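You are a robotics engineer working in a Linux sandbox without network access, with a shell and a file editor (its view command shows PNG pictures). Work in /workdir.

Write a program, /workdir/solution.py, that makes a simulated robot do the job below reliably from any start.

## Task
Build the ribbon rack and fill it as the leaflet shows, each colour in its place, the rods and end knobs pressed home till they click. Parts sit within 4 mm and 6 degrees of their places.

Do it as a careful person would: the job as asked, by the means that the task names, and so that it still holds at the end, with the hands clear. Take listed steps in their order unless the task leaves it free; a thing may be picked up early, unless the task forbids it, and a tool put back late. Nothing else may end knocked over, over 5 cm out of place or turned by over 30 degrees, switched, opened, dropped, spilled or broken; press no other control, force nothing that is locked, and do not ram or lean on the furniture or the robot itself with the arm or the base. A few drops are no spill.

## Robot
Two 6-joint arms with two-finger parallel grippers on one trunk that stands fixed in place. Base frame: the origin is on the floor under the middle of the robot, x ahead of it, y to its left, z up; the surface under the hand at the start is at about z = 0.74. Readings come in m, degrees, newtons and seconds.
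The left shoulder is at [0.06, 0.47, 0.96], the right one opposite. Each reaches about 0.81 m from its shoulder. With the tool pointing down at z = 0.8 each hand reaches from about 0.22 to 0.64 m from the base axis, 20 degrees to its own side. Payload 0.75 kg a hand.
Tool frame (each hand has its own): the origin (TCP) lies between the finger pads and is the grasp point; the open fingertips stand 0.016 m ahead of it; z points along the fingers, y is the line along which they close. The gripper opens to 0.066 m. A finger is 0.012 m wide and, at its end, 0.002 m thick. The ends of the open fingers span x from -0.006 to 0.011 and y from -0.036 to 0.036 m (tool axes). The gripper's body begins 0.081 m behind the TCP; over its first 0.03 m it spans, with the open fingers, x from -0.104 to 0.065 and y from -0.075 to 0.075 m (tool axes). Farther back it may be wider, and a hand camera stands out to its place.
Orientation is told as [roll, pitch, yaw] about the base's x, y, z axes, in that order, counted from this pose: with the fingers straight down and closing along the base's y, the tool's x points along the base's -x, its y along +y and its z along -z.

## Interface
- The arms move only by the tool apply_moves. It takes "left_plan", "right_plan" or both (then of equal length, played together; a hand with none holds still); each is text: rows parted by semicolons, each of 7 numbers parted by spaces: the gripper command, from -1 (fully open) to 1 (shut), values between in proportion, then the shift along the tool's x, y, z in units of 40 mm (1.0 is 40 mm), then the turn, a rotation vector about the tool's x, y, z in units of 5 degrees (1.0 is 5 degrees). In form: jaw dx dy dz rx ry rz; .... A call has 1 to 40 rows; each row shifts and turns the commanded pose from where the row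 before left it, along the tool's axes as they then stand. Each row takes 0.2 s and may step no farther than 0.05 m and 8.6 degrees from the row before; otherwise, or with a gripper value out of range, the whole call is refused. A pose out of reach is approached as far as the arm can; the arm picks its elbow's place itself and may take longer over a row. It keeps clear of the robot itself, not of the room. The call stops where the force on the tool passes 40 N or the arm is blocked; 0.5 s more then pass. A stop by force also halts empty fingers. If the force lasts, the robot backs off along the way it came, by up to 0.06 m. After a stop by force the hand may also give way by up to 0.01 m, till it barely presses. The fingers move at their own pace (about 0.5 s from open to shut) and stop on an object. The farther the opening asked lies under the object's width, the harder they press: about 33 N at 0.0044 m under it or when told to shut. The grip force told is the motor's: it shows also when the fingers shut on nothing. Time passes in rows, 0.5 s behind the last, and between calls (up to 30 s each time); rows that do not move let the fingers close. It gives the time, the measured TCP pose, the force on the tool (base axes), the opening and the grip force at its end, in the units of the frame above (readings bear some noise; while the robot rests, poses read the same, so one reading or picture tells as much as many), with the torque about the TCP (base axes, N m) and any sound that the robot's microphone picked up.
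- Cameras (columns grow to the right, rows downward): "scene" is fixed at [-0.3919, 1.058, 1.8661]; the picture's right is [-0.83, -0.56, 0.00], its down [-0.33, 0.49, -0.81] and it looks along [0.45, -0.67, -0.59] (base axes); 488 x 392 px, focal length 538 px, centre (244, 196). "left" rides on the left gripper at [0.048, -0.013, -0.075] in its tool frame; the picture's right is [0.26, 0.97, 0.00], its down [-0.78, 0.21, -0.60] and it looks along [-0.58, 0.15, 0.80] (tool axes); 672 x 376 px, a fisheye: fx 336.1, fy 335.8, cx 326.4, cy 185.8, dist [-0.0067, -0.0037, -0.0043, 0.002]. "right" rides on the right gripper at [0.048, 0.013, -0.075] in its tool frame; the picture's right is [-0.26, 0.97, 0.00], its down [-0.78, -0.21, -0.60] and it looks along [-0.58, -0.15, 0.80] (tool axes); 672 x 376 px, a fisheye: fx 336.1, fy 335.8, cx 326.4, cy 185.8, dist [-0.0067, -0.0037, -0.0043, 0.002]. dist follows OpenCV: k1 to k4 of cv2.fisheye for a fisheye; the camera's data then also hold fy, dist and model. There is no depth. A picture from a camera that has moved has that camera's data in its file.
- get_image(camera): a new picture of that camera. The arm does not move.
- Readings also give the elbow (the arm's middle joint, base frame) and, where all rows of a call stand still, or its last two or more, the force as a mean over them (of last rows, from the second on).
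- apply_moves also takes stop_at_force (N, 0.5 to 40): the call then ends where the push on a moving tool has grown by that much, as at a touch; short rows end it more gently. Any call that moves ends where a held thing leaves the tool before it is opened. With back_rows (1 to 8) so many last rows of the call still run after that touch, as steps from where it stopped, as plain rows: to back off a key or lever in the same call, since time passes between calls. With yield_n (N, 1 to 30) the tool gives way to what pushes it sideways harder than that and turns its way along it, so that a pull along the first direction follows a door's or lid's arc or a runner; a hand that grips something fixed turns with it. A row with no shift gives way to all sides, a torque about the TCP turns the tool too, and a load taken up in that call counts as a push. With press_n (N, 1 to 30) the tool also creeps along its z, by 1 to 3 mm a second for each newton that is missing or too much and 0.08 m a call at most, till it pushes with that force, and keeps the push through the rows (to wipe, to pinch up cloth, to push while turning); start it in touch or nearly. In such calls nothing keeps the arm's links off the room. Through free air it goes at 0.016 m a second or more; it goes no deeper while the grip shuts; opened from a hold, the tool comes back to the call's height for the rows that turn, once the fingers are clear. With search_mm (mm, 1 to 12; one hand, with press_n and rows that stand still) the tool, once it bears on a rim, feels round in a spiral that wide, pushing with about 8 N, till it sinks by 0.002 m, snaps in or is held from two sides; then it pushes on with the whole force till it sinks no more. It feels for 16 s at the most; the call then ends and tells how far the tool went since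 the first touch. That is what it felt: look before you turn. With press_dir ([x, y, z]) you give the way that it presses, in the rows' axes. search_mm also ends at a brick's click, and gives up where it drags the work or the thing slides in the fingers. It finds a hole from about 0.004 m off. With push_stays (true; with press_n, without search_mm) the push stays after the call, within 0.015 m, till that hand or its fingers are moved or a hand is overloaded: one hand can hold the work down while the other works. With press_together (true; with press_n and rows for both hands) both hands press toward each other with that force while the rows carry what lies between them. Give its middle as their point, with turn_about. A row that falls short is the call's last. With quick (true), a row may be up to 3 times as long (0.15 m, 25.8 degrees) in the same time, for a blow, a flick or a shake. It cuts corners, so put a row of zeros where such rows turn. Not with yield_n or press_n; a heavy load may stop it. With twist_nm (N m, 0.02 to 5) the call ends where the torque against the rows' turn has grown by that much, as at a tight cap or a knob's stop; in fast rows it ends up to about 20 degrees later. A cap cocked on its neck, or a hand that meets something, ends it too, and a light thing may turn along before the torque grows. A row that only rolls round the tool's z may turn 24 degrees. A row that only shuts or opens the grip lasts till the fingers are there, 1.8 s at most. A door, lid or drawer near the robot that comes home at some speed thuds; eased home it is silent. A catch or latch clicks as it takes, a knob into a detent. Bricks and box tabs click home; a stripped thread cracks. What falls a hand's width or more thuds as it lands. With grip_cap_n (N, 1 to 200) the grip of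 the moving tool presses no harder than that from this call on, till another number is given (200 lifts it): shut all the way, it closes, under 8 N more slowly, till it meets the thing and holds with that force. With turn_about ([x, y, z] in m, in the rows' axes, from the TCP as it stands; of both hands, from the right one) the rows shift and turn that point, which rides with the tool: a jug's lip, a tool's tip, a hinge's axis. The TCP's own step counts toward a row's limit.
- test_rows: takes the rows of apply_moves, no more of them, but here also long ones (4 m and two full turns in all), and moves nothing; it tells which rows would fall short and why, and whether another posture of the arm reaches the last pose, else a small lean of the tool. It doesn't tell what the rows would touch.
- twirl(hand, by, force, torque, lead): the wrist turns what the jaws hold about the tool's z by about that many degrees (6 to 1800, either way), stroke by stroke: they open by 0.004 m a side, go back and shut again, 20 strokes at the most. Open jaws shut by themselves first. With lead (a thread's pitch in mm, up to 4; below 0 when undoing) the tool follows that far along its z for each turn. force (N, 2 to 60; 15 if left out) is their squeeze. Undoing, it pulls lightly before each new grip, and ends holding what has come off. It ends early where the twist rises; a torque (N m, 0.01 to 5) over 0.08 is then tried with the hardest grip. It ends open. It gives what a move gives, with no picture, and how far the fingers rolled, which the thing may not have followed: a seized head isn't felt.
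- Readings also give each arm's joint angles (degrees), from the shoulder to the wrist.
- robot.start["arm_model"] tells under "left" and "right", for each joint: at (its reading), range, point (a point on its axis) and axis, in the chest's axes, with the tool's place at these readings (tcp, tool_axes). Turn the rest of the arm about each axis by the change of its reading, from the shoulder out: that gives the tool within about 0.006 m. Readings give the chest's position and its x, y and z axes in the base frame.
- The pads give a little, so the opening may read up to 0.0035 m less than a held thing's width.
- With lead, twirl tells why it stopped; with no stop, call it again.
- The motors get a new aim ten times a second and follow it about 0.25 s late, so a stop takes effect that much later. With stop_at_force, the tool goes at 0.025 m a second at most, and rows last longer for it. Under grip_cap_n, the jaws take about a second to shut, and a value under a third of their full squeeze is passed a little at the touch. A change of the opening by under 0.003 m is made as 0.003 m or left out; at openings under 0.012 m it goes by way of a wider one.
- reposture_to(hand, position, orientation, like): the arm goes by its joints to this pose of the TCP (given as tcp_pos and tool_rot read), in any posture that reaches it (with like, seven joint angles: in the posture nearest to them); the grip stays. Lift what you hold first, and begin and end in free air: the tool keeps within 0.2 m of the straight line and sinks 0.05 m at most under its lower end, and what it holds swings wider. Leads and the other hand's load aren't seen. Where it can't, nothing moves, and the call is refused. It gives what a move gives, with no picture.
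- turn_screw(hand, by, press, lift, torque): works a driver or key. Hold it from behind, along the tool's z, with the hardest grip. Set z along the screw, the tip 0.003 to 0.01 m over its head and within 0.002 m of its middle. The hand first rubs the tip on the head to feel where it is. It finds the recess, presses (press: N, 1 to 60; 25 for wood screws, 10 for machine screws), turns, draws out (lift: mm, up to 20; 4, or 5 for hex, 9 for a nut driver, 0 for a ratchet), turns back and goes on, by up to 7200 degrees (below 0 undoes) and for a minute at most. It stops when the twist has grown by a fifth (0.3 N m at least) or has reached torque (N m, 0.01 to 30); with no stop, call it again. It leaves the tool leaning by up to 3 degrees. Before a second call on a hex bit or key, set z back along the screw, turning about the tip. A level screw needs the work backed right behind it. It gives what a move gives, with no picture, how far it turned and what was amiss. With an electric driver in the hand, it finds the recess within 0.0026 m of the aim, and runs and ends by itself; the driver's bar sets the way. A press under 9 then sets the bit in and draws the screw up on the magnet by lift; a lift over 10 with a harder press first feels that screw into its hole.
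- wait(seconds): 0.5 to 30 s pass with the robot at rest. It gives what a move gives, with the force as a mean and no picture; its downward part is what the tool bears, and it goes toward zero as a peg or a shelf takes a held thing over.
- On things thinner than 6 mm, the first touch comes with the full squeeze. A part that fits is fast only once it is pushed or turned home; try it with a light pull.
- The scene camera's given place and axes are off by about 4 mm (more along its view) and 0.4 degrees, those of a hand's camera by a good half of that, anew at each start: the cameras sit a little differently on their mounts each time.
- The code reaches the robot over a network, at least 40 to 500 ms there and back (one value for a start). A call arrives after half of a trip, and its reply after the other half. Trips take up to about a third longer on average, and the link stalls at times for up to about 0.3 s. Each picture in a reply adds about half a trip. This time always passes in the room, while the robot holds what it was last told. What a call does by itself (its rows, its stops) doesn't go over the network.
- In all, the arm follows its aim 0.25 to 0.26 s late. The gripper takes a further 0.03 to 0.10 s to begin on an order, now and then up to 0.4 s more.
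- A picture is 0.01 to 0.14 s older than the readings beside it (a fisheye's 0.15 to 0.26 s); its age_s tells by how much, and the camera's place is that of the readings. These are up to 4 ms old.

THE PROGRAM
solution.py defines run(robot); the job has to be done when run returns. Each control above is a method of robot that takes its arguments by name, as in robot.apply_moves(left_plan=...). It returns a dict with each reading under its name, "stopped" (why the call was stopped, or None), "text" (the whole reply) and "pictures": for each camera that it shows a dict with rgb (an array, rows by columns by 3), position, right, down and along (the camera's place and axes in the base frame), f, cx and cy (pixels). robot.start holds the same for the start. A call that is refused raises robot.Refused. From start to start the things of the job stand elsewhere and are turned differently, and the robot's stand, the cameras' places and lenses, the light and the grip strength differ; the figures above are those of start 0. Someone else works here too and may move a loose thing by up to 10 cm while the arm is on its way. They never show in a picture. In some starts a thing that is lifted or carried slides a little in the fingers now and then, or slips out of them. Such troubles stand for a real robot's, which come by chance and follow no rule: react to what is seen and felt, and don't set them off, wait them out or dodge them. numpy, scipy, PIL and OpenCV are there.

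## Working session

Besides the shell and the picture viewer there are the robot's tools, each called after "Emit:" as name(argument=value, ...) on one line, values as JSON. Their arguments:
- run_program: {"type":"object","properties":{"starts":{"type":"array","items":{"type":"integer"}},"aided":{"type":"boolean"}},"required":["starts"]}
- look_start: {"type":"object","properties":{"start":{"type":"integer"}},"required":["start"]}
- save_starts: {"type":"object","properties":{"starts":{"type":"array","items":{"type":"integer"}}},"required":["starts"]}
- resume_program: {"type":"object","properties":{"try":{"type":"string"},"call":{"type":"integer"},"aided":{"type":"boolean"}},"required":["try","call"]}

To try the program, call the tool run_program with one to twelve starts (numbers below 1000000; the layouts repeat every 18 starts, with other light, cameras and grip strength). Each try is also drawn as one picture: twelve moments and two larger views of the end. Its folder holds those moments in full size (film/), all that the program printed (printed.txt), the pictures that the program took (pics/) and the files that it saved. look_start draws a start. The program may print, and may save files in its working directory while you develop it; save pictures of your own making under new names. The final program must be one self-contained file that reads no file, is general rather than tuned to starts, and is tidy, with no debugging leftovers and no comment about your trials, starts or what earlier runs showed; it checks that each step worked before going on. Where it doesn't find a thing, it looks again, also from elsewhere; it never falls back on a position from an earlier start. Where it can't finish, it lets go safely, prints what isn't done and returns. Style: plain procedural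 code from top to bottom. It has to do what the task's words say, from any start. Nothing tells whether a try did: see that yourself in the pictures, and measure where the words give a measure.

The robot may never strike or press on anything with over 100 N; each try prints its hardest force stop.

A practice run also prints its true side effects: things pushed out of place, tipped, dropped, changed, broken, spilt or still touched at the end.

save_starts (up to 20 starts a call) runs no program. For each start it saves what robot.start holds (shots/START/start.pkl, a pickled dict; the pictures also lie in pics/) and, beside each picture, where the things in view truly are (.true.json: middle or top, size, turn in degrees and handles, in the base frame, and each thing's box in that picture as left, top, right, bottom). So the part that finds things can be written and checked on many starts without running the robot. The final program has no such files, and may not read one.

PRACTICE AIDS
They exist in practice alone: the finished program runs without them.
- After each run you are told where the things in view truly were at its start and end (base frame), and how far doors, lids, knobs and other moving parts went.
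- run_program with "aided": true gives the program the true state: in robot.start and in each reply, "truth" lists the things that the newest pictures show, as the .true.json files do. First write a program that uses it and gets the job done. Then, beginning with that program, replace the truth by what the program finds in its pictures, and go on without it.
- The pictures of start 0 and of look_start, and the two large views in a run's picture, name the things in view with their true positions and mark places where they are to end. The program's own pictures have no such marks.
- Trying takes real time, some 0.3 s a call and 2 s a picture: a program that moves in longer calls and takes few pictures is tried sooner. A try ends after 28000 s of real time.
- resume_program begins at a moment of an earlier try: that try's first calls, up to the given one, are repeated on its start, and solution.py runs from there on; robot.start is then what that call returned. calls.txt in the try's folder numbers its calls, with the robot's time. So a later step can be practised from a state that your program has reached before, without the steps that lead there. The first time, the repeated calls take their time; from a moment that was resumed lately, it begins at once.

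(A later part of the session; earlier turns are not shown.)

Emit:
run_program(starts=[216,217,218,219,220,221,222,224,229,230,232,233])

```text
start 216: the program ran to its end; ended at 1104 s after 686 calls; force stops 0; side effects: none; picture: runs/026_start216/film.png
truly, at the start (base frame, m): rack base middle [0.453, -0.11, 0.754], turned -103.0 degrees; rack upright middle [0.458, 0.303, 0.828], turned -3.0 degrees; ribbon spool middle [0.446, -0.364, 0.774], turned -3.0 degrees; ribbon spool middle [0.541, -0.425, 0.774], turned -3.0 degrees; ribbon spool middle [0.348, -0.359, 0.774], turned -3.0 degrees; ribbon spool middle [0.547, -0.313, 0.774], turned -3.0 degrees; ribbon spool middle [0.44, -0.476, 0.774], turned -3.0 degrees; ribbon spool middle [0.345, -0.415, 0.774], turned -3.0 degrees; ribbon spool middle [0.544, -0.369, 0.774], turned -3.0 degrees; ribbon spool middle [0.343, -0.471, 0.774], turned -3.0 degrees; ribbon spool middle [0.449, -0.308, 0.774], turned -3.0 degrees; ribbon spool middle [0.538, -0.481, 0.774], turned -3.0 degrees; ribbon spool middle [0.351, -0.303, 0.774], turned -3.0 degrees; ribbon spool middle [0.443, -0.42, 0.774], turned -3.0 degrees; guide bar middle [0.335, 0.163, 0.766], turned -132.0 degrees; long rod middle [0.572, 0.184, 0.762], turned -3.0 degrees
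truly, at the end (base frame, m): rack base middle [0.405, -0.042, 0.754], turned -100.0 degrees; rack upright middle [0.433, 0.028, 0.828], turned -10.0 degrees; ribbon spool middle [0.358, 0.014, 0.808], turned 169.0 degrees; ribbon spool middle [0.355, -0.004, 0.807], turned -11.0 degrees; ribbon spool middle [0.351, -0.021, 0.807], turned 170.0 degrees; ribbon spool middle [0.347, -0.039, 0.807], turned -10.0 degrees; ribbon spool middle [0.344, -0.057, 0.806], turned -11.0 degrees; ribbon spool middle [0.427, 0.001, 0.843], turned 170.0 degrees; ribbon spool middle [0.419, -0.053, 0.842], turned -10.0 degrees; ribbon spool middle [0.422, -0.035, 0.842], turned 170.0 degrees; ribbon spool middle [0.424, -0.016, 0.842], turned 170.0 degrees; ribbon spool middle [0.493, -0.049, 0.877], turned -9.0 degrees; ribbon spool middle [0.495, -0.03, 0.877], turned 170.0 degrees; ribbon spool middle [0.498, -0.011, 0.877], turned 170.0 degrees; guide bar middle [0.3, -0.035, 0.776], turned -100.0 degrees; end knob middle [0.341, -0.079, 0.808], turned 164.0 degrees
The rack is built and filled.
calls 686 real 1497

start 217: the program ran to its end; ended at 972 s after 664 calls; force stops 0; side effects: none; picture: runs/026_start217/film.png
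truly, at the start (base frame, m): rack base middle [0.507, -0.037, 0.754], turned -100.0 degrees; rack upright middle [0.481, 0.385, 0.828], turned -4.0 degrees; ribbon spool middle [0.482, -0.292, 0.774], turned -7.0 degrees; ribbon spool middle [0.572, -0.361, 0.774], turned -7.0 degrees; ribbon spool middle [0.384, -0.28, 0.774], turned -7.0 degrees; ribbon spool middle [0.586, -0.249, 0.774], turned -7.0 degrees; ribbon spool middle [0.467, -0.403, 0.774], turned -7.0 degrees; ribbon spool middle [0.377, -0.335, 0.774], turned -7.0 degrees; ribbon spool middle [0.579, -0.305, 0.774], turned -7.0 degrees; ribbon spool middle [0.37, -0.391, 0.774], turned -7.0 degrees; ribbon spool middle [0.489, -0.237, 0.774], turned -7.0 degrees; ribbon spool middle [0.564, -0.416, 0.774], turned -7.0 degrees; ribbon spool middle [0.392, -0.224, 0.774], turned -7.0 degrees; ribbon spool middle [0.474, -0.348, 0.774], turned -7.0 degrees; guide bar middle [0.362, 0.272, 0.768], turned -94.0 degrees; long rod middle [0.593, 0.264, 0.762], turned -4.0 degrees
truly, at the end (base frame, m): rack base middle [0.381, -0.047, 0.754], turned -99.0 degrees; rack upright middle [0.407, 0.024, 0.828], turned -9.0 degrees; ribbon spool middle [0.332, 0.009, 0.808], turned -10.0 degrees; ribbon spool middle [0.329, -0.009, 0.807], turned -9.0 degrees; ribbon spool middle [0.326, -0.027, 0.807], turned 171.0 degrees; ribbon spool middle [0.324, -0.045, 0.807], turned -9.0 degrees; ribbon spool middle [0.321, -0.063, 0.806], turned -9.0 degrees; ribbon spool middle [0.403, -0.004, 0.842], turned 171.0 degrees; ribbon spool middle [0.394, -0.057, 0.842], turned -9.0 degrees; ribbon spool middle [0.397, -0.039, 0.842], turned -8.0 degrees; ribbon spool middle [0.4, -0.021, 0.842], turned -9.0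 degrees; ribbon spool middle [0.469, -0.051, 0.877], turned -8.0 degrees; ribbon spool middle [0.472, -0.034, 0.877], turned -8.0 degrees; ribbon spool middle [0.474, -0.016, 0.877], turned -9.0 degrees; guide bar middle [0.361, 0.272, 0.768], turned -94.0 degrees; end knob middle [0.318, -0.085, 0.808], turned -9.0 degrees
spool 6: the spool 6 stops short of its place
bar: there is no way to carry the bar
bar: there is no way to carry the bar
bar: there is no way to carry the bar
bar: there is no way to carry the bar
bar: there is no way to carry the bar
bar: there is no way to carry the bar
Given up: the bar would not go in.
Not done: bar
calls 664 real 1293

start 218: the program ran to its end; ended at 317 s after 167 calls; force stops 0; side effects: none; picture: runs/026_start218/film.png
truly, at the start (base frame, m): rack base middle [0.438, -0.009, 0.754], turned 100.0 degrees; rack upright middle [0.466, 0.37, 0.828], turned 0.0 degrees; ribbon spool middle [0.442, -0.31, 0.774], turned 8.0 degrees; ribbon spool middle [0.546, -0.352, 0.774], turned 8.0 degrees; ribbon spool middle [0.345, -0.323, 0.774], turned 8.0 degrees; ribbon spool middle [0.531, -0.241, 0.774], turned 8.0 degrees; ribbon spool middle [0.457, -0.421, 0.774], turned 8.0 degrees; ribbon spool middle [0.352, -0.378, 0.774], turned 8.0 degrees; ribbon spool middle [0.539, -0.297, 0.774], turned 8.0 degrees; ribbon spool middle [0.359, -0.434, 0.774], turned 8.0 degrees; ribbon spool middle [0.434, -0.254, 0.774], turned 8.0 degrees; ribbon spool middle [0.554, -0.408, 0.774], turned 8.0 degrees; ribbon spool middle [0.337, -0.267, 0.774], turned 8.0 degrees; ribbon spool middle [0.449, -0.365, 0.774], turned 8.0 degrees; guide bar middle [0.314, 0.312, 0.753], turned 86.0 degrees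; long rod middle [0.586, 0.256, 0.762], turned 0.0 degrees
truly, at the end (base frame, m): rack base middle [0.394, -0.035, 0.754], turned -97.0 degrees; rack upright middle [0.374, 0.466, 0.822], turned 0.0 degrees; ribbon spool middle [0.442, -0.31, 0.774], turned 8.0 degrees; ribbon spool middle [0.546, -0.352, 0.774], turned 8.0 degrees; ribbon spool middle [0.345, -0.323, 0.774], turned 8.0 degrees; ribbon spool middle [0.531, -0.241, 0.774], turned 8.0 degrees; ribbon spool middle [0.457, -0.421, 0.774], turned 8.0 degrees; ribbon spool middle [0.352, -0.378, 0.774], turned 8.0 degrees; ribbon spool middle [0.539, -0.297, 0.774], turned 8.0 degrees; ribbon spool middle [0.359, -0.434, 0.774], turned 8.0 degrees; ribbon spool middle [0.434, -0.254, 0.774], turned 8.0 degrees; ribbon spool middle [0.554, -0.408, 0.774], turned 8.0 degrees; ribbon spool middle [0.337, -0.267, 0.774], turned 8.0 degrees; ribbon spool middle [0.449, -0.365, 0.774], turned 8.0 degrees; guide bar middle [0.314, 0.312, 0.753], turned 86.0 degrees; long rod middle [0.586, 0.256, 0.762], turned 0.0 degrees
upright: the rack is not where it was
upright: the upright does not lie in the fingers as it did
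upright: the upright does not lie in the fingers as it did
upright: there is no way to carry the upright
upright: there is no way to carry the upright
upright: there is no way to carry the upright
Given up: the upright would not go in.
Not done: upright, rod 1, rod 2, rod 3, spool 6, spool 11, spool 2, spool 9, spool 8, spool 3, spool 5, spool 4, spool 10, spool 7, spool 1, spool 12, knob 1, knob 2, knob 3, bar
calls 167 real 397

start 219: the program ran to its end; ended at 1554 s after 993 calls; force stops 2, the hardest at 40 N; side effects: none; picture: runs/026_start219/film.png
truly, at the start (base frame, m): rack base middle [0.427, -0.083, 0.754], turned -24.0 degrees; rack upright middle [0.451, 0.335, 0.828], turned -1.0 degrees; ribbon spool middle [0.438, -0.375, 0.774], turned 4.0 degrees; ribbon spool middle [0.54, -0.424, 0.774], turned 4.0 degrees; ribbon spool middle [0.34, -0.382, 0.774], turned 4.0 degrees; ribbon spool middle [0.532, -0.312, 0.774], turned 4.0 degrees; ribbon spool middle [0.446, -0.487, 0.774], turned 4.0 degrees; ribbon spool middle [0.344, -0.438, 0.774], turned 4.0 degrees; ribbon spool middle [0.536, -0.368, 0.774], turned 4.0 degrees; ribbon spool middle [0.348, -0.494, 0.774], turned 4.0 degrees; ribbon spool middle [0.434, -0.319, 0.774], turned 4.0 degrees; ribbon spool middle [0.544, -0.479, 0.774], turned 4.0 degrees; ribbon spool middle [0.336, -0.326, 0.774], turned 4.0 degrees; ribbon spool middle [0.442, -0.431, 0.774], turned 4.0 degrees; guide bar middle [0.331, 0.253, 0.766], turned -55.0 degrees; long rod middle [0.568, 0.219, 0.762], turned -1.0 degrees
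truly, at the end (base frame, m): rack base middle [0.401, -0.014, 0.754], turned -102.0 degrees; rack upright middle [0.432, 0.055, 0.828], turned -12.0 degrees; ribbon spool middle [0.357, 0.044, 0.808], turned -13.0 degrees; ribbon spool middle [0.352, 0.027, 0.807], turned -12.0 degrees; ribbon spool middle [0.348, 0.009, 0.807], turned 167.0 degrees; ribbon spool middle [0.344, -0.009, 0.807], turned -12.0 degrees; ribbon spool middle [0.34, -0.028, 0.806], turned -12.0 degrees; ribbon spool middle [0.426, 0.028, 0.842], turned 167.0 degrees; ribbon spool middle [0.415, -0.026, 0.842], turned 168.0 degrees; ribbon spool middle [0.418, -0.007, 0.842], turned -12.0 degrees; ribbon spool middle [0.422, 0.01, 0.842], turned 168.0 degrees; ribbon spool middle [0.488, -0.024, 0.877], turned 168.0 degrees; ribbon spool middle [0.492, -0.007, 0.877], turned 168.0 degrees; ribbon spool middle [0.495, 0.011, 0.877], turned -12.0 degrees; guide bar middle [0.297, -0.002, 0.776], turned -102.0 degrees; long rod middle [0.349, 0.013, 0.809], turned 168.0 degrees
rod 1: the rod 1 catches at its place
rod 1: the rod 1 catches at its place
rod 1: the rod 1 has not clicked
rod 1: the rod 1 catches at its place
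bar: the bar does not line up with its place
bar: a move was stopped: stopped in row 7 (left hand): the force on the tool passed its limit at 40 N (the readings are from after the stop); the commanded pose is now the measured one
bar: a move was stopped: stopped in row 6 (left hand): the force on the tool passed its limit at 40 N (the readings are from after the stop); the commanded pose is now the measured one
The rack is built and filled.
calls 993 real 1949

start 220: the program ran to its end; ended at 1155 s after 826 calls; force stops 0; side effects: none; picture: runs/026_start220/film.png
truly, at the start (base frame, m): rack base middle [0.475, -0.083, 0.754], turned -91.0 degrees; rack upright middle [0.516, 0.37, 0.828], turned 0.0 degrees; ribbon spool middle [0.487, -0.324, 0.774], turned -8.0 degrees; ribbon spool middle [0.577, -0.392, 0.774], turned -8.0 degrees; ribbon spool middle [0.39, -0.311, 0.774], turned -8.0 degrees; ribbon spool middle [0.592, -0.281, 0.774], turned -8.0 degrees; ribbon spool middle [0.472, -0.435, 0.774], turned -8.0 degrees; ribbon spool middle [0.383, -0.366, 0.774], turned -8.0 degrees; ribbon spool middle [0.584, -0.336, 0.774], turned -8.0 degrees; ribbon spool middle [0.375, -0.422, 0.774], turned -8.0 degrees; ribbon spool middle [0.495, -0.268, 0.774], turned -8.0 degrees; ribbon spool middle [0.57, -0.447, 0.774], turned -8.0 degrees; ribbon spool middle [0.397, -0.255, 0.774], turned -8.0 degrees; ribbon spool middle [0.48, -0.379, 0.774], turned -8.0 degrees; guide bar middle [0.355, 0.213, 0.763], turned -75.0 degrees; long rod middle [0.636, 0.256, 0.762], turned 0.0 degrees
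truly, at the end (base frame, m): rack base middle [0.442, -0.059, 0.754], turned -88.0 degrees; rack upright middle [0.455, 0.016, 0.828], turned 2.0 degrees; ribbon spool middle [0.384, -0.012, 0.807], turned 0.0 degrees; ribbon spool middle [0.384, -0.031, 0.807], turned 2.0 degrees; ribbon spool middle [0.385, -0.05, 0.807], turned -178.0 degrees; ribbon spool middle [0.387, -0.068, 0.807], turned 2.0 degrees; ribbon spool middle [0.387, -0.086, 0.806], turned 2.0 degrees; ribbon spool middle [0.457, -0.067, 0.842], turned 2.0 degrees; ribbon spool middle [0.457, -0.049, 0.842], turned 2.0 degrees; ribbon spool middle [0.456, -0.031, 0.842], turned -178.0 degrees; ribbon spool middle [0.53, -0.047, 0.877], turned 2.0 degrees; ribbon spool middle [0.528, -0.029, 0.877], turned 2.0 degrees; ribbon spool middle [0.528, -0.011, 0.877], turned 2.0 degrees; guide bar middle [0.356, 0.213, 0.763], turned -75.0 degrees; end knob middle [0.387, -0.107, 0.808], turned 0.0 degrees; spool board middle [0.484, -0.351, 0.746], turned -97.0 degrees
bar: there is no way to carry the bar
bar: there is no way to carry the bar
bar: there is no way to carry the bar
bar: there is no way to carry the bar
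bar: there is no way to carry the bar
bar: there is no way to carry the bar
Given up: the bar would not go in.
Not done: bar
calls 826 real 1636

start 221: the program ran to its end; ended at 969 s after 558 calls; force stops 0; side effects: none; picture: runs/026_start221/film.png
truly, at the start (base frame, m): rack base middle [0.389, -0.001, 0.754], turned -169.0 degrees; rack upright middle [0.416, 0.42, 0.828], turned 0.0 degrees; ribbon spool middle [0.417, -0.286, 0.774], turned 3.0 degrees; ribbon spool middle [0.518, -0.338, 0.774], turned 3.0 degrees; ribbon spool middle [0.319, -0.29, 0.774], turned 3.0 degrees; ribbon spool middle [0.513, -0.226, 0.774], turned 3.0 degrees; ribbon spool middle [0.422, -0.398, 0.774], turned 3.0 degrees; ribbon spool middle [0.322, -0.346, 0.774], turned 3.0 degrees; ribbon spool middle [0.515, -0.282, 0.774], turned 3.0 degrees; ribbon spool middle [0.324, -0.402, 0.774], turned 3.0 degrees; ribbon spool middle [0.415, -0.23, 0.774], turned 3.0 degrees; ribbon spool middle [0.52, -0.393, 0.774], turned 3.0 degrees; ribbon spool middle [0.317, -0.234, 0.774], turned 3.0 degrees; ribbon spool middle [0.42, -0.342, 0.774], turned 3.0 degrees; guide bar middle [0.261, 0.222, 0.763], turned 72.0 degrees; long rod middle [0.536, 0.306, 0.762], turned 0.0 degrees
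truly, at the end (base frame, m): rack base middle [0.359, -0.032, 0.754], turned -101.0 degrees; rack upright middle [0.389, 0.037, 0.828], turned -11.0 degrees; ribbon spool middle [0.313, 0.026, 0.807], turned 168.0 degrees; ribbon spool middle [0.31, 0.008, 0.807], turned -12.0 degrees; ribbon spool middle [0.306, -0.009, 0.807], turned 168.0 degrees; ribbon spool middle [0.302, -0.027, 0.807], turned -12.0 degrees; ribbon spool middle [0.299, -0.046, 0.806], turned -11.0 degrees; ribbon spool middle [0.384, 0.01, 0.842], turned 168.0 degrees; ribbon spool middle [0.372, -0.043, 0.842], turned 169.0 degrees; ribbon spool middle [0.376, -0.025, 0.842], turned -11.0 degrees; ribbon spool middle [0.379, -0.007, 0.842], turned 168.0 degrees; ribbon spool middle [0.447, -0.042, 0.877], turned -12.0 degrees; ribbon spool middle [0.451, -0.024, 0.877], turned 168.0 degrees; ribbon spool middle [0.454, -0.006, 0.877], turned 168.0 degrees; guide bar middle [0.254, -0.022, 0.776], turned -102.0 degrees; end knob middle [0.294, -0.067, 0.808], turned 166.0 degrees
The rack is built and filled.
calls 558 real 1178

start 222: the program ran to its end; ended at 993 s after 587 calls; force stops 1, the hardest at 40 N; side effects: none; picture: runs/026_start222/film.png
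truly, at the start (base frame, m): rack base middle [0.434, -0.023, 0.754], turned -103.0 degrees; rack upright middle [0.448, 0.394, 0.828], turned 3.0 degrees; ribbon spool middle [0.459, -0.285, 0.774], turned -2.0 degrees; ribbon spool middle [0.554, -0.345, 0.774], turned -2.0 degrees; ribbon spool middle [0.361, -0.281, 0.774], turned -2.0 degrees; ribbon spool middle [0.559, -0.233, 0.774], turned -2.0 degrees; ribbon spool middle [0.454, -0.397, 0.774], turned -2.0 degrees; ribbon spool middle [0.358, -0.337, 0.774], turned -2.0 degrees; ribbon spool middle [0.557, -0.289, 0.774], turned -2.0 degrees; ribbon spool middle [0.356, -0.393, 0.774], turned -2.0 degrees; ribbon spool middle [0.461, -0.229, 0.774], turned -2.0 degrees; ribbon spool middle [0.552, -0.4, 0.774], turned -2.0 degrees; ribbon spool middle [0.363, -0.225, 0.774], turned -2.0 degrees; ribbon spool middle [0.456, -0.341, 0.774], turned -2.0 degrees; guide bar middle [0.317, 0.39, 0.763], turned -79.0 degrees; long rod middle [0.572, 0.285, 0.762], turned 3.0 degrees
truly, at the end (base frame, m): rack base middle [0.427, -0.011, 0.754], turned -108.0 degrees; rack upright middle [0.464, 0.054, 0.828], turned -18.0 degrees; ribbon spool middle [0.387, 0.052, 0.807], turned -19.0 degrees; ribbon spool middle [0.381, 0.035, 0.807], turned -18.0 degrees; ribbon spool middle [0.376, 0.018, 0.807], turned 162.0 degrees; ribbon spool middle [0.371, 0.001, 0.807], turned -19.0 degrees; ribbon spool middle [0.366, -0.016, 0.806], turned -19.0 degrees; ribbon spool middle [0.455, 0.029, 0.843], turned 162.0 degrees; ribbon spool middle [0.438, -0.023, 0.842], turned -18.0 degrees; ribbon spool middle [0.444, -0.006, 0.842], turned -18.0 degrees; ribbon spool middle [0.45, 0.012, 0.842], turned -18.0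 degrees; ribbon spool middle [0.512, -0.029, 0.877], turned -18.0 degrees; ribbon spool middle [0.518, -0.012, 0.877], turned -19.0 degrees; ribbon spool middle [0.523, 0.005, 0.877], turned -18.0 degrees; guide bar middle [0.324, 0.012, 0.776], turned -108.0 degrees; long rod middle [0.378, 0.022, 0.809], turned -32.0 degrees
bar: the bar does not line up with its place
bar: a move was stopped: stopped in row 7 (left hand): the force on the tool passed its limit at 40 N (the readings are from after the stop); the commanded pose is now the measured one
The rack is built and filled.
calls 587 real 1203

start 224: the program ran to its end; ended at 1090 s after 629 calls; force stops 0; side effects: none; picture: runs/026_start224/film.png
truly, at the start (base frame, m): rack base middle [0.461, -0.036, 0.754], turned -73.0 degrees; rack upright middle [0.457, 0.393, 0.828], turned -12.0 degrees; ribbon spool middle [0.449, -0.324, 0.774], turned 5.0 degrees; ribbon spool middle [0.552, -0.37, 0.774], turned 5.0 degrees; ribbon spool middle [0.352, -0.333, 0.774], turned 5.0 degrees; ribbon spool middle [0.542, -0.259, 0.774], turned 5.0 degrees; ribbon spool middle [0.46, -0.435, 0.774], turned 5.0 degrees; ribbon spool middle [0.357, -0.389, 0.774], turned 5.0 degrees; ribbon spool middle [0.547, -0.314, 0.774], turned 5.0 degrees; ribbon spool middle [0.362, -0.444, 0.774], turned 5.0 degrees; ribbon spool middle [0.444, -0.268, 0.774], turned 5.0 degrees; ribbon spool middle [0.557, -0.426, 0.774], turned 5.0 degrees; ribbon spool middle [0.347, -0.277, 0.774], turned 5.0 degrees; ribbon spool middle [0.455, -0.379, 0.774], turned 5.0 degrees; guide bar middle [0.303, 0.325, 0.763], turned 54.0 degrees; long rod middle [0.55, 0.257, 0.762], turned -12.0 degrees
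truly, at the end (base frame, m): rack base middle [0.404, -0.043, 0.754], turned -95.0 degrees; rack upright middle [0.426, 0.03, 0.828], turned -5.0 degrees; ribbon spool middle [0.352, 0.01, 0.808], turned 174.0 degrees; ribbon spool middle [0.35, -0.008, 0.807], turned -5.0 degrees; ribbon spool middle [0.348, -0.026, 0.807], turned -5.0 degrees; ribbon spool middle [0.346, -0.045, 0.807], turned -5.0 degrees; ribbon spool middle [0.345, -0.063, 0.806], turned -5.0 degrees; ribbon spool middle [0.423, 0.002, 0.842], turned 175.0 degrees; ribbon spool middle [0.418, -0.052, 0.842], turned -5.0 degrees; ribbon spool middle [0.42, -0.033, 0.842], turned -5.0 degrees; ribbon spool middle [0.421, -0.016, 0.842], turned 175.0 degrees; ribbon spool middle [0.492, -0.042, 0.877], turned -5.0 degrees; ribbon spool middle [0.494, -0.023, 0.877], turned 175.0 degrees; ribbon spool middle [0.494, -0.005, 0.877], turned 175.0 degrees; guide bar middle [0.299, -0.043, 0.776], turned 85.0 degrees; end knob middle [0.344, -0.084, 0.808], turned 171.0 degrees
bar: the bar is not where it was
The rack is built and filled.
calls 629 real 1294

start 229: the program ran to its end; ended at 993 s after 704 calls; force stops 0; side effects: none; picture: runs/026_start229/film.png
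truly, at the start (base frame, m): rack base middle [0.49, 0.012, 0.754], turned -66.0 degrees; rack upright middle [0.52, 0.423, 0.828], turned -3.0 degrees; ribbon spool middle [0.488, -0.273, 0.774], turned -2.0 degrees; ribbon spool middle [0.585, -0.331, 0.774], turned -2.0 degrees; ribbon spool middle [0.39, -0.27, 0.774], turned -2.0 degrees; ribbon spool middle [0.588, -0.219, 0.774], turned -2.0 degrees; ribbon spool middle [0.485, -0.385, 0.774], turned -2.0 degrees; ribbon spool middle [0.389, -0.326, 0.774], turned -2.0 degrees; ribbon spool middle [0.586, -0.275, 0.774], turned -2.0 degrees; ribbon spool middle [0.387, -0.382, 0.774], turned -2.0 degrees; ribbon spool middle [0.49, -0.217, 0.774], turned -2.0 degrees; ribbon spool middle [0.583, -0.387, 0.774], turned -2.0 degrees; ribbon spool middle [0.392, -0.214, 0.774], turned -2.0 degrees; ribbon spool middle [0.487, -0.329, 0.774], turned -2.0 degrees; guide bar middle [0.403, 0.308, 0.768], turned -93.0 degrees; long rod middle [0.634, 0.303, 0.762], turned -3.0 degrees
truly, at the end (base frame, m): rack base middle [0.443, -0.016, 0.754], turned -96.0 degrees; rack upright middle [0.467, 0.056, 0.828], turned -6.0 degrees; ribbon spool middle [0.392, 0.038, 0.808], turned -7.0 degrees; ribbon spool middle [0.39, 0.02, 0.807], turned -6.0 degrees; ribbon spool middle [0.388, 0.002, 0.807], turned 174.0 degrees; ribbon spool middle [0.386, -0.015, 0.807], turned -6.0 degrees; ribbon spool middle [0.385, -0.034, 0.806], turned -6.0 degrees; ribbon spool middle [0.464, 0.029, 0.842], turned 173.0 degrees; ribbon spool middle [0.458, -0.025, 0.842], turned -7.0 degrees; ribbon spool middle [0.46, -0.007, 0.842], turned -7.0 degrees; ribbon spool middle [0.462, 0.011, 0.842], turned 173.0 degrees;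 ribbon spool middle [0.53, -0.016, 0.877], turned -6.0 degrees; ribbon spool middle [0.533, 0.001, 0.877], turned 174.0 degrees; ribbon spool middle [0.535, 0.019, 0.877], turned -6.0 degrees; guide bar middle [0.403, 0.308, 0.768], turned -93.0 degrees; end knob middle [0.382, -0.056, 0.808], turned 166.0 degrees
bar: there is no way to carry the bar
bar: there is no way to carry the bar
bar: there is no way to carry the bar
bar: there is no way to carry the bar
bar: there is no way to carry the bar
bar: there is no way to carry the bar
Given up: the bar would not go in.
Not done: bar
calls 704 real 1260

start 230: the program ran to its end; ended at 1116 s after 599 calls; force stops 0; side effects: none; picture: runs/026_start230/film.png
truly, at the start (base frame, m): rack base middle [0.49, 0.028, 0.754], turned -84.0 degrees; rack upright middle [0.453, 0.46, 0.828], turned 4.0 degrees; ribbon spool middle [0.429, -0.229, 0.774], turned -2.0 degrees; ribbon spool middle [0.525, -0.289, 0.774], turned -2.0 degrees; ribbon spool middle [0.331, -0.226, 0.774], turned -2.0 degrees; ribbon spool middle [0.529, -0.177, 0.774], turned -2.0 degrees; ribbon spool middle [0.425, -0.341, 0.774], turned -2.0 degrees; ribbon spool middle [0.329, -0.282, 0.774], turned -2.0 degrees; ribbon spool middle [0.527, -0.233, 0.774], turned -2.0 degrees; ribbon spool middle [0.328, -0.338, 0.774], turned -2.0 degrees; ribbon spool middle [0.431, -0.174, 0.774], turned -2.0 degrees; ribbon spool middle [0.523, -0.345, 0.774], turned -2.0 degrees; ribbon spool middle [0.333, -0.17, 0.774], turned -2.0 degrees; ribbon spool middle [0.427, -0.285, 0.774], turned -2.0 degrees; guide bar middle [0.341, 0.269, 0.764], turned 58.0 degrees; long rod middle [0.579, 0.354, 0.762], turned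 4.0 degrees
truly, at the end (base frame, m): rack base middle [0.363, 0.006, 0.754], turned -100.0 degrees; rack upright middle [0.392, 0.076, 0.828], turned -10.0 degrees; ribbon spool middle [0.316, 0.063, 0.807], turned 170.0 degrees; ribbon spool middle [0.312, 0.045, 0.807], turned -10.0 degrees; ribbon spool middle [0.309, 0.027, 0.807], turned 170.0 degrees; ribbon spool middle [0.307, 0.009, 0.806], turned -11.0 degrees; ribbon spool middle [0.302, -0.009, 0.806], turned -11.0 degrees; ribbon spool middle [0.386, 0.049, 0.842], turned 170.0 degrees; ribbon spool middle [0.377, -0.004, 0.842], turned 170.0 degrees; ribbon spool middle [0.38, 0.014, 0.842], turned -10.0 degrees; ribbon spool middle [0.383, 0.031, 0.842], turned -10.0 degrees; ribbon spool middle [0.451, -0.001, 0.877], turned -10.0 degrees; ribbon spool middle [0.454, 0.017, 0.877], turned -11.0 degrees; ribbon spool middle [0.457, 0.035, 0.877], turned 170.0 degrees; guide bar middle [0.258, 0.015, 0.776], turned -100.0 degrees; end knob middle [0.299, -0.03, 0.808], turned 168.0 degrees
bar: the bar is not where it was
The rack is built and filled.
calls 599 real 1362

start 232: the program ran to its end; ended at 1771 s after 974 calls; force stops 0; side effects: none; picture: runs/026_start232/film.png
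truly, at the start (base frame, m): rack base middle [0.402, -0.153, 0.754], turned 96.0 degrees; rack upright middle [0.405, 0.249, 0.828], turned 3.0 degrees; ribbon spool middle [0.4, -0.428, 0.774], turned 4.0 degrees; ribbon spool middle [0.502, -0.477, 0.774], turned 4.0 degrees; ribbon spool middle [0.302, -0.436, 0.774], turned 4.0 degrees; ribbon spool middle [0.493, -0.365, 0.774], turned 4.0 degrees; ribbon spool middle [0.408, -0.54, 0.774], turned 4.0 degrees; ribbon spool middle [0.306, -0.492, 0.774], turned 4.0 degrees; ribbon spool middle [0.497, -0.421, 0.774], turned 4.0 degrees; ribbon spool middle [0.31, -0.547, 0.774], turned 4.0 degrees; ribbon spool middle [0.395, -0.373, 0.774], turned 4.0 degrees; ribbon spool middle [0.506, -0.533, 0.774], turned 4.0 degrees; ribbon spool middle [0.298, -0.38, 0.774], turned 4.0 degrees; ribbon spool middle [0.404, -0.484, 0.774], turned 4.0 degrees; guide bar middle [0.3, 0.123, 0.768], turned -87.0 degrees; long rod middle [0.531, 0.141, 0.762], turned 3.0 degrees
truly, at the end (base frame, m): rack base middle [0.334, -0.106, 0.754], turned -108.0 degrees; rack upright middle [0.371, -0.041, 0.828], turned -18.0 degrees; ribbon spool middle [0.294, -0.043, 0.808], turned 162.0 degrees; ribbon spool middle [0.289, -0.06, 0.807], turned -19.0 degrees; ribbon spool middle [0.283, -0.077, 0.807], turned 162.0 degrees; ribbon spool middle [0.278, -0.094, 0.807], turned 162.0 degrees; ribbon spool middle [0.272, -0.112, 0.806], turned -17.0 degrees; ribbon spool middle [0.362, -0.068, 0.842], turned -18.0 degrees; ribbon spool middle [0.345, -0.12, 0.841], turned 163.0 degrees; ribbon spool middle [0.351, -0.103, 0.842], turned -17.0 degrees; ribbon spool middle [0.356, -0.086, 0.842], turned 162.0 degrees; ribbon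 spool middle [0.42, -0.125, 0.877], turned 162.0 degrees; ribbon spool middle [0.425, -0.108, 0.877], turned 162.0 degrees; ribbon spool middle [0.431, -0.091, 0.877], turned -18.0 degrees; guide bar middle [0.302, 0.132, 0.768], turned -87.0 degrees; end knob middle [0.266, -0.133, 0.808], turned 159.0 degrees
knob 3: the knob 3 is not where it was
knob 3: the knob 3 catches at its place
knob 3: the knob 3 catches at its place
bar: there is no way to carry the bar
bar: there is no way to carry the bar
bar: there is no way to carry the bar
bar: there is no way to carry the bar
bar: there is no way to carry the bar
bar: there is no way to carry the bar
Given up: the bar would not go in.
Not done: bar
calls 974 real 2446

start 233: the program ran to its end; ended at 451 s after 303 calls; force stops 0; side effects: none; picture: runs/026_start233/film.png
truly, at the start (base frame, m): rack base middle [0.392, -0.192, 0.754], turned -176.0 degrees; rack upright middle [0.402, 0.241, 0.828], turned -3.0 degrees; ribbon spool middle [0.402, -0.476, 0.774], turned -4.0 degrees; ribbon spool middle [0.496, -0.539, 0.774], turned -4.0 degrees; ribbon spool middle [0.305, -0.469, 0.774], turned -4.0 degrees; ribbon spool middle [0.504, -0.427, 0.774], turned -4.0 degrees; ribbon spool middle [0.394, -0.588, 0.774], turned -4.0 degrees; ribbon spool middle [0.301, -0.525, 0.774], turned -4.0 degrees; ribbon spool middle [0.5, -0.483, 0.774], turned -4.0 degrees; ribbon spool middle [0.297, -0.581, 0.774], turned -4.0 degrees; ribbon spool middle [0.406, -0.42, 0.774], turned -4.0 degrees; ribbon spool middle [0.492, -0.595, 0.774], turned -4.0 degrees; ribbon spool middle [0.308, -0.413, 0.774], turned -4.0 degrees; ribbon spool middle [0.398, -0.532, 0.774], turned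 -4.0 degrees; guide bar middle [0.283, 0.128, 0.768], turned -93.0 degrees; long rod middle [0.515, 0.121, 0.762], turned -3.0 degrees
truly, at the end (base frame, m): rack base middle [0.299, -0.125, 0.754], turned -113.0 degrees; rack upright middle [0.343, -0.062, 0.828], turned -23.0 degrees; ribbon spool middle [0.49, -0.285, 0.768], turned -68.0 degrees; ribbon spool middle [0.496, -0.539, 0.774], turned -4.0 degrees; ribbon spool middle [0.304, -0.469, 0.774], turned -4.0 degrees; ribbon spool middle [0.504, -0.427, 0.774], turned -4.0 degrees; ribbon spool middle [0.394, -0.588, 0.774], turned -4.0 degrees; ribbon spool middle [0.3, -0.525, 0.774], turned -4.0 degrees; ribbon spool middle [0.5, -0.483, 0.774], turned -4.0 degrees; ribbon spool middle [0.296, -0.581, 0.774], turned -4.0 degrees; ribbon spool middle [0.406, -0.42, 0.774], turned -4.0 degrees; ribbon spool middle [0.492, -0.595, 0.774], turned -4.0 degrees; ribbon spool middle [0.308, -0.413, 0.774], turned -4.0 degrees; ribbon spool middle [0.398, -0.532, 0.774], turned -4.0 degrees; guide bar middle [0.283, 0.127, 0.768], turned -93.0 degrees; long rod middle [0.254, -0.087, 0.81], turned -24.0 degrees
spool 6: the spool 6 does not line up with its place
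spool 6: the spool 6 does not line up with its place
spool 6: the spool 6 does not line up with its place
spool 6: the spool 6 does not line up with its place
spool 6: the spool 6 does not line up with its place
spool 6: the spool 6 does not line up with its place
Given up: the spool 6 would not go in.
Not done: spool 6, spool 11, spool 2, spool 9, spool 8, spool 3, spool 5, spool 4, spool 10, spool 7, spool 1, spool 12, knob 1, knob 2, knob 3, bar
calls 303 real 534
```

```bash
cd /workdir; for r in runs/026_start*; do echo "== $r: $(grep -c 'lined up rod' $r/log.txt) rod taps, $(grep -c 'lined up knob' $r/log.txt) knob taps, $(grep -c 'lined up spool' $r/log.txt) spool, $(grep -c 'lined up upright' $r/log.txt) upr, $(grep -c 'lined up bar' $r/log.txt) bar; pushes: $(grep -E 'push|placed (rod|knob)|done knob' $r/log.txt | awk '/push/{f=$2} !/push/{printf "%s ", f; f="-"}')"; done; sed -n '/== based/,$p' runs/026_start218/log.txt | cut -c1-170 | head -48
```

```text
== runs/026_start216: 3 rod taps, 12 knob taps, 15 spool, 2 upr, 1 bar; pushes: 4 8 12 4 - 12 16 4 - 
== runs/026_start217: 3 rod taps, 7 knob taps, 13 spool, 1 upr, 0 bar; pushes: 8 8 8 12 8 12 12 8 - 
== runs/026_start218: 0 rod taps, 0 knob taps, 0 spool, 5 upr, 0 bar; pushes: 
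== runs/026_start219: 35 rod taps, 5 knob taps, 13 spool, 1 upr, 1 bar; pushes: 4 16 8 8 - 12 12 12 - 
== runs/026_start220: 10 rod taps, 23 knob taps, 12 spool, 1 upr, 0 bar; pushes: 12 16 12 12 - 8 - 8 - 
== runs/026_start221: 3 rod taps, 3 knob taps, 12 spool, 1 upr, 1 bar; pushes: 20 8 4 - - 4 - 4 - 
== runs/026_start222: 3 rod taps, 3 knob taps, 12 spool, 1 upr, 1 bar; pushes: 12 8 16 12 12 12 - 12 - 
== runs/026_start224: 5 rod taps, 4 knob taps, 14 spool, 1 upr, 2 bar; pushes: 4 16 8 4 - 4 - 12 - 
== runs/026_start229: 6 rod taps, 7 knob taps, 12 spool, 1 upr, 0 bar; pushes: 8 8 4 12 12 8 - 12 20 
== runs/026_start230: 3 rod taps, 4 knob taps, 12 spool, 1 upr, 1 bar; pushes: 8 8 8 8 - 12 - 12 - 
== runs/026_start232: 3 rod taps, 34 knob taps, 18 spool, 1 upr, 0 bar; pushes: 8 8 4 12 16 12 12 8 - 
== runs/026_start233: 3 rod taps, 0 knob taps, 0 spool, 2 upr, 0 bar; pushes: 4 16 4 
== based call 59
step left upright merit 0.86 G [ 14.   0.  89.   0. 165.   0.] q [ 15.  18. 109.  -6.  39.  18.]
  #60 l t123 n16 at [472. 366. 924.] err [ 1.3  0.5  4.4  0.2 -0.3 -0.1] F [1.5, -0.6, 2.6] gap 44.5 g 0.0
  #61 l see mat:43/0.98 up:126/0.98 rod1:56/0.96 rod2:72/0.93
  #62 l t125 n3 at [480. 363. 879.] err [-0.2  0.4 -0.6 -0.2 -0.3  0.2] F [0.5, -1.3, 2.0] gap 44.5 g 0.2
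  #63 l see mat:46/1.00 up:141/1.00 rod1:34/0.93 rod2:77/0.95 rod3:14/0.93
  #64 l t128 n3 at [487. 361. 857.] err [ 0.4 -2.1  0.5  0.  -0.  -0. ] F [-5.6, 1.6, 0.7] gap 44.5 g 0.1
  #65 l t130 n0 at [488. 361. 857.] err  F [-5.2, 0.5, -0.6] gap 17.6 g 33.5
  #66 l t132 n4 at [488. 362. 895.] err [ 0.3  0.2 -2.6  0.3  0.3  0.1] F [0.1, -0.1, -7.2] gap 17.6 g 33.2
== held upright call 66
  #67 l t135 n10 at [427.  31. 949.] err [-1.4  0.9 -1.1 -0.2 -0.2 -0.1] F [-5.8, 8.2, -4.9] gap 17.6 g 33.4
  #68 r t138 n7 at [ 326. -167.  932.] err [ 1.  -0.8  1.2  0.  -0.2 -0.3] F [0.0, 0.8, 2.5] gap 65.5 g 0.0
  #69 r see mat:7/0.14 tray:32/0.94 base:158/0.94 up:131/0.30 knob3:10/0.20 s10:26/0.81 s5:14/1.00 s9:34/0.91
  #70 l t140 n2 at [453.  27. 915.] err [ 1.  -1.8  0.5 -0.4 -0.1 -0.2] F [-1.8, 2.0, -2.1] gap 17.6 g 32.9
  #71 r see tray:32/0.94 base:159/0.94 up:148/0.98 knob1:6/0.00 s5:14/1.00 s9:34/0.94 s10:25/0.80
  #72 l see f-1:71/0.82 mat:49/0.96 tray:31/0.61 base:67/0.99 up:78/0.95 rod1:44/0.92 rod2:44/0.95 rod3:42/0.90 knob1:12/1.00 knob2:22/0.91 knob3:16/0.88 s5:10/0.00 s9:46
  #73 l t145 n6 at [413.  32. 880.] err [ 3.1  0.8  3.3 -0.2 -0.1  0.1] F [6.2, -8.2, -2.2] gap 17.6 g 32.7
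  #74 r see tray:33/0.94 base:105/0.87 up:121/0.94 s5:15/1.00 s9:34/0.94 s10:25/0.76
  #75 l see f-1:71/0.83 mat:14/1.00 tray:30/0.97 base:84/0.82 up:77/0.92 rod1:15/0.87 rod2:42/0.93 rod3:36/0.91 knob1:22/0.86 knob2:26/0.92 knob3:33/1.00 s5:25/0.12 s9:46
  #76 l t149 n1 at [413.  31. 880.] err [ 2.6  0.6  2.7 -0.1 -0.4 -0.1] F [-4.0, 6.9, 0.2] gap 17.6 g 33.0
  #77 r see tray:33/0.94 base:103/0.89 up:121/0.96 s5:15/1.00 s9:34/0.94 s10:25/0.76
  #78 l see f-1:71/0.83 mat:15/1.00 tray:31/0.94 base:85/0.75 up:76/0.93 rod1:16/0.92 rod2:42/0.88 rod3:36/0.88 knob1:22/0.82 knob2:26/0.92 knob3:33/1.00 s5:23/0.17 s9:46
   lined up upright [-0.1  0.6  1.1 -0.1  0.5 -0.3] hold [  21.     0.    78.2    0.3 -162.9   -0.3]
  #79 l t155 n5 at [418.  31. 877.] err [ 5.5  0.4  9.8 -0.6 -0.8 -0.1] F [4.1, -0.9, 7.2] gap 17.6 g 33.4
  #80 r see tray:33/0.91 base:104/0.87 up:108/0.97 s5:16/1.00 s9:34/0.94 s10:25/0.80
  #81 l see f-1:71/0.85 mat:17/0.94 tray:34/0.82 base:82/1.00 up:83/0.98 rod1:20/0.95 rod2:42/0.90 rod3:37/0.89 knob1:19/0.95 knob2:28/0.96 knob3:34/1.00 s5:15/0.00 s9:48
   entered upright 4.5 -4.5 [ 1.5  0.9 26.8  0.5  3.3  0.3]
  #82 l t159 n2 at [418.  31. 882.] err [-0.2  0.3 -3.5  0.3  0.4  0.1] F [-0.2, 0.5, -6.5] gap 17.6 g 32.7
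  #83 l t160 n1 at [414.  32. 880.] err [ 2.1  0.4  1.   0.1  0.1 -0.1] F [5.6, -7.6, -2.2] gap 17.6 g 33.4
  #84 r see tray:33/0.94 base:106/0.89 up:124/0.96 s5:16/1.00 s9:34/0.94 s10:25/0.76
  #85 l see f-1:71/0.83 mat:17/0.94 tray:35/0.71 base:84/0.81 up:83/0.89 rod1:40/0.97 rod2:41/0.89 rod3:36/0.91 knob1:17/0.88 knob2:27/0.89 knob3:33/0.97 s5:21/0.14 s9:46
   lined up upright [ 0.3 -0.   0.8 -0.3  0.3 -0. ] hold [  27.5    0.6   76.2    0.  -158.1    0.4]
  #86 l t166 n5 at [416.  31. 878.] err [ 3.9 -0.4 11.1 -0.5 -1.1  0.1] F [-0.8, 2.5, 11.9] gap 17.6 g 33.1
  #87 r see tray:34/0.94 base:106/0.92 up:111/0.96 s5:16/1.00 s9:34/0.85 s10:25/0.80
  #88 l see f-1:71/0.80 mat:17/0.94 tray:36/0.69 base:84/0.94 up:85/0.96 rod1:45/0.96 rod2:40/0.92 rod3:37/0.86 knob1:13/0.77 knob2:27/1.00 knob3:35/1.00 s5:16/0.12 s9:46
   entered upright 4.5 -5.7 [ 1.7  0.5 28.   0.6  0.8  0.4]
  #89 l t170 n2 at [416.  30. 883.] err [ 0.3 -0.5 -3.9  0.2  0.2  0.2] F [1.0, -1.2, -6.0] gap 17.6 g 33.0
  #90 l t171 n1 at [414.  31. 879.] err [ 1.1 -0.4 -0.4  0.1 -0.2 -0.1] F [4.8, -6.4, -2.3] gap 17.6 g 33.3
  #91 r see tray:34/0.94 base:101/0.88 up:126/0.94 s5:16/1.00 s9:34/0.94 s10:25/0.80
  #92 l see f-1:71/0.82 mat:19/0.95 tray:35/0.66 base:83/0.83 up:84/0.94 rod1:44/0.95 rod2:41/0.90 rod3:36/0.88 knob1:12/0.83 knob2:27/0.85 knob3:34/0.97 s5:17/0.18 s9:45
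   lined up upright [ 2.  -0.6  0.2 -0.1 -0.  -0.1] hold [  30.3    1.6   75.5    0.1 -155.7    1.5]
  #93 l t176 n4 at [414.  29. 879.] err [ 2.2 -2.4 11.6 -0.4 -1.  -0.2] F [-0.8, -0.5, 15.6] gap 17.6 g 33.2
  #94 r see tray:34/0.91 base:87/0.93 up:128/0.96 s5:16/1.00 s9:34/0.88 s10:25/0.76
  #95 l see f-1:71/0.85 mat:21/0.95 tray:35/0.69 base:68/1.00 up:85/0.93 rod1:44/0.93 rod2:40/0.92 rod3:37/0.86 knob1:10/0.80 knob2:27/0.93 knob3:34/0.94 s5:17/0.24 s9:46
   entered upright 4.5 -9.6 [ 7.  -2.5 31.9  0.  -0.1 -0.1]
  #96 l t180 n1 at [413.  28. 882.] err [-0.6 -0.7 -1.5  0.3  0.2  0.1] F [-0.3, 0.6, -6.8] gap 17.6 g 32.8
  #97 l t182 n1 at [409.  31. 879.] err [ 0.5 -1.1  3.  -0.5 -0.2  0. ] F [4.0, -6.7, -3.0] gap 17.6 g 32.8
  #98 r see tray:34/0.94 base:88/0.85 up:126/0.94 s5:17/1.00 s9:34/0.85 s10:25/0.80
```

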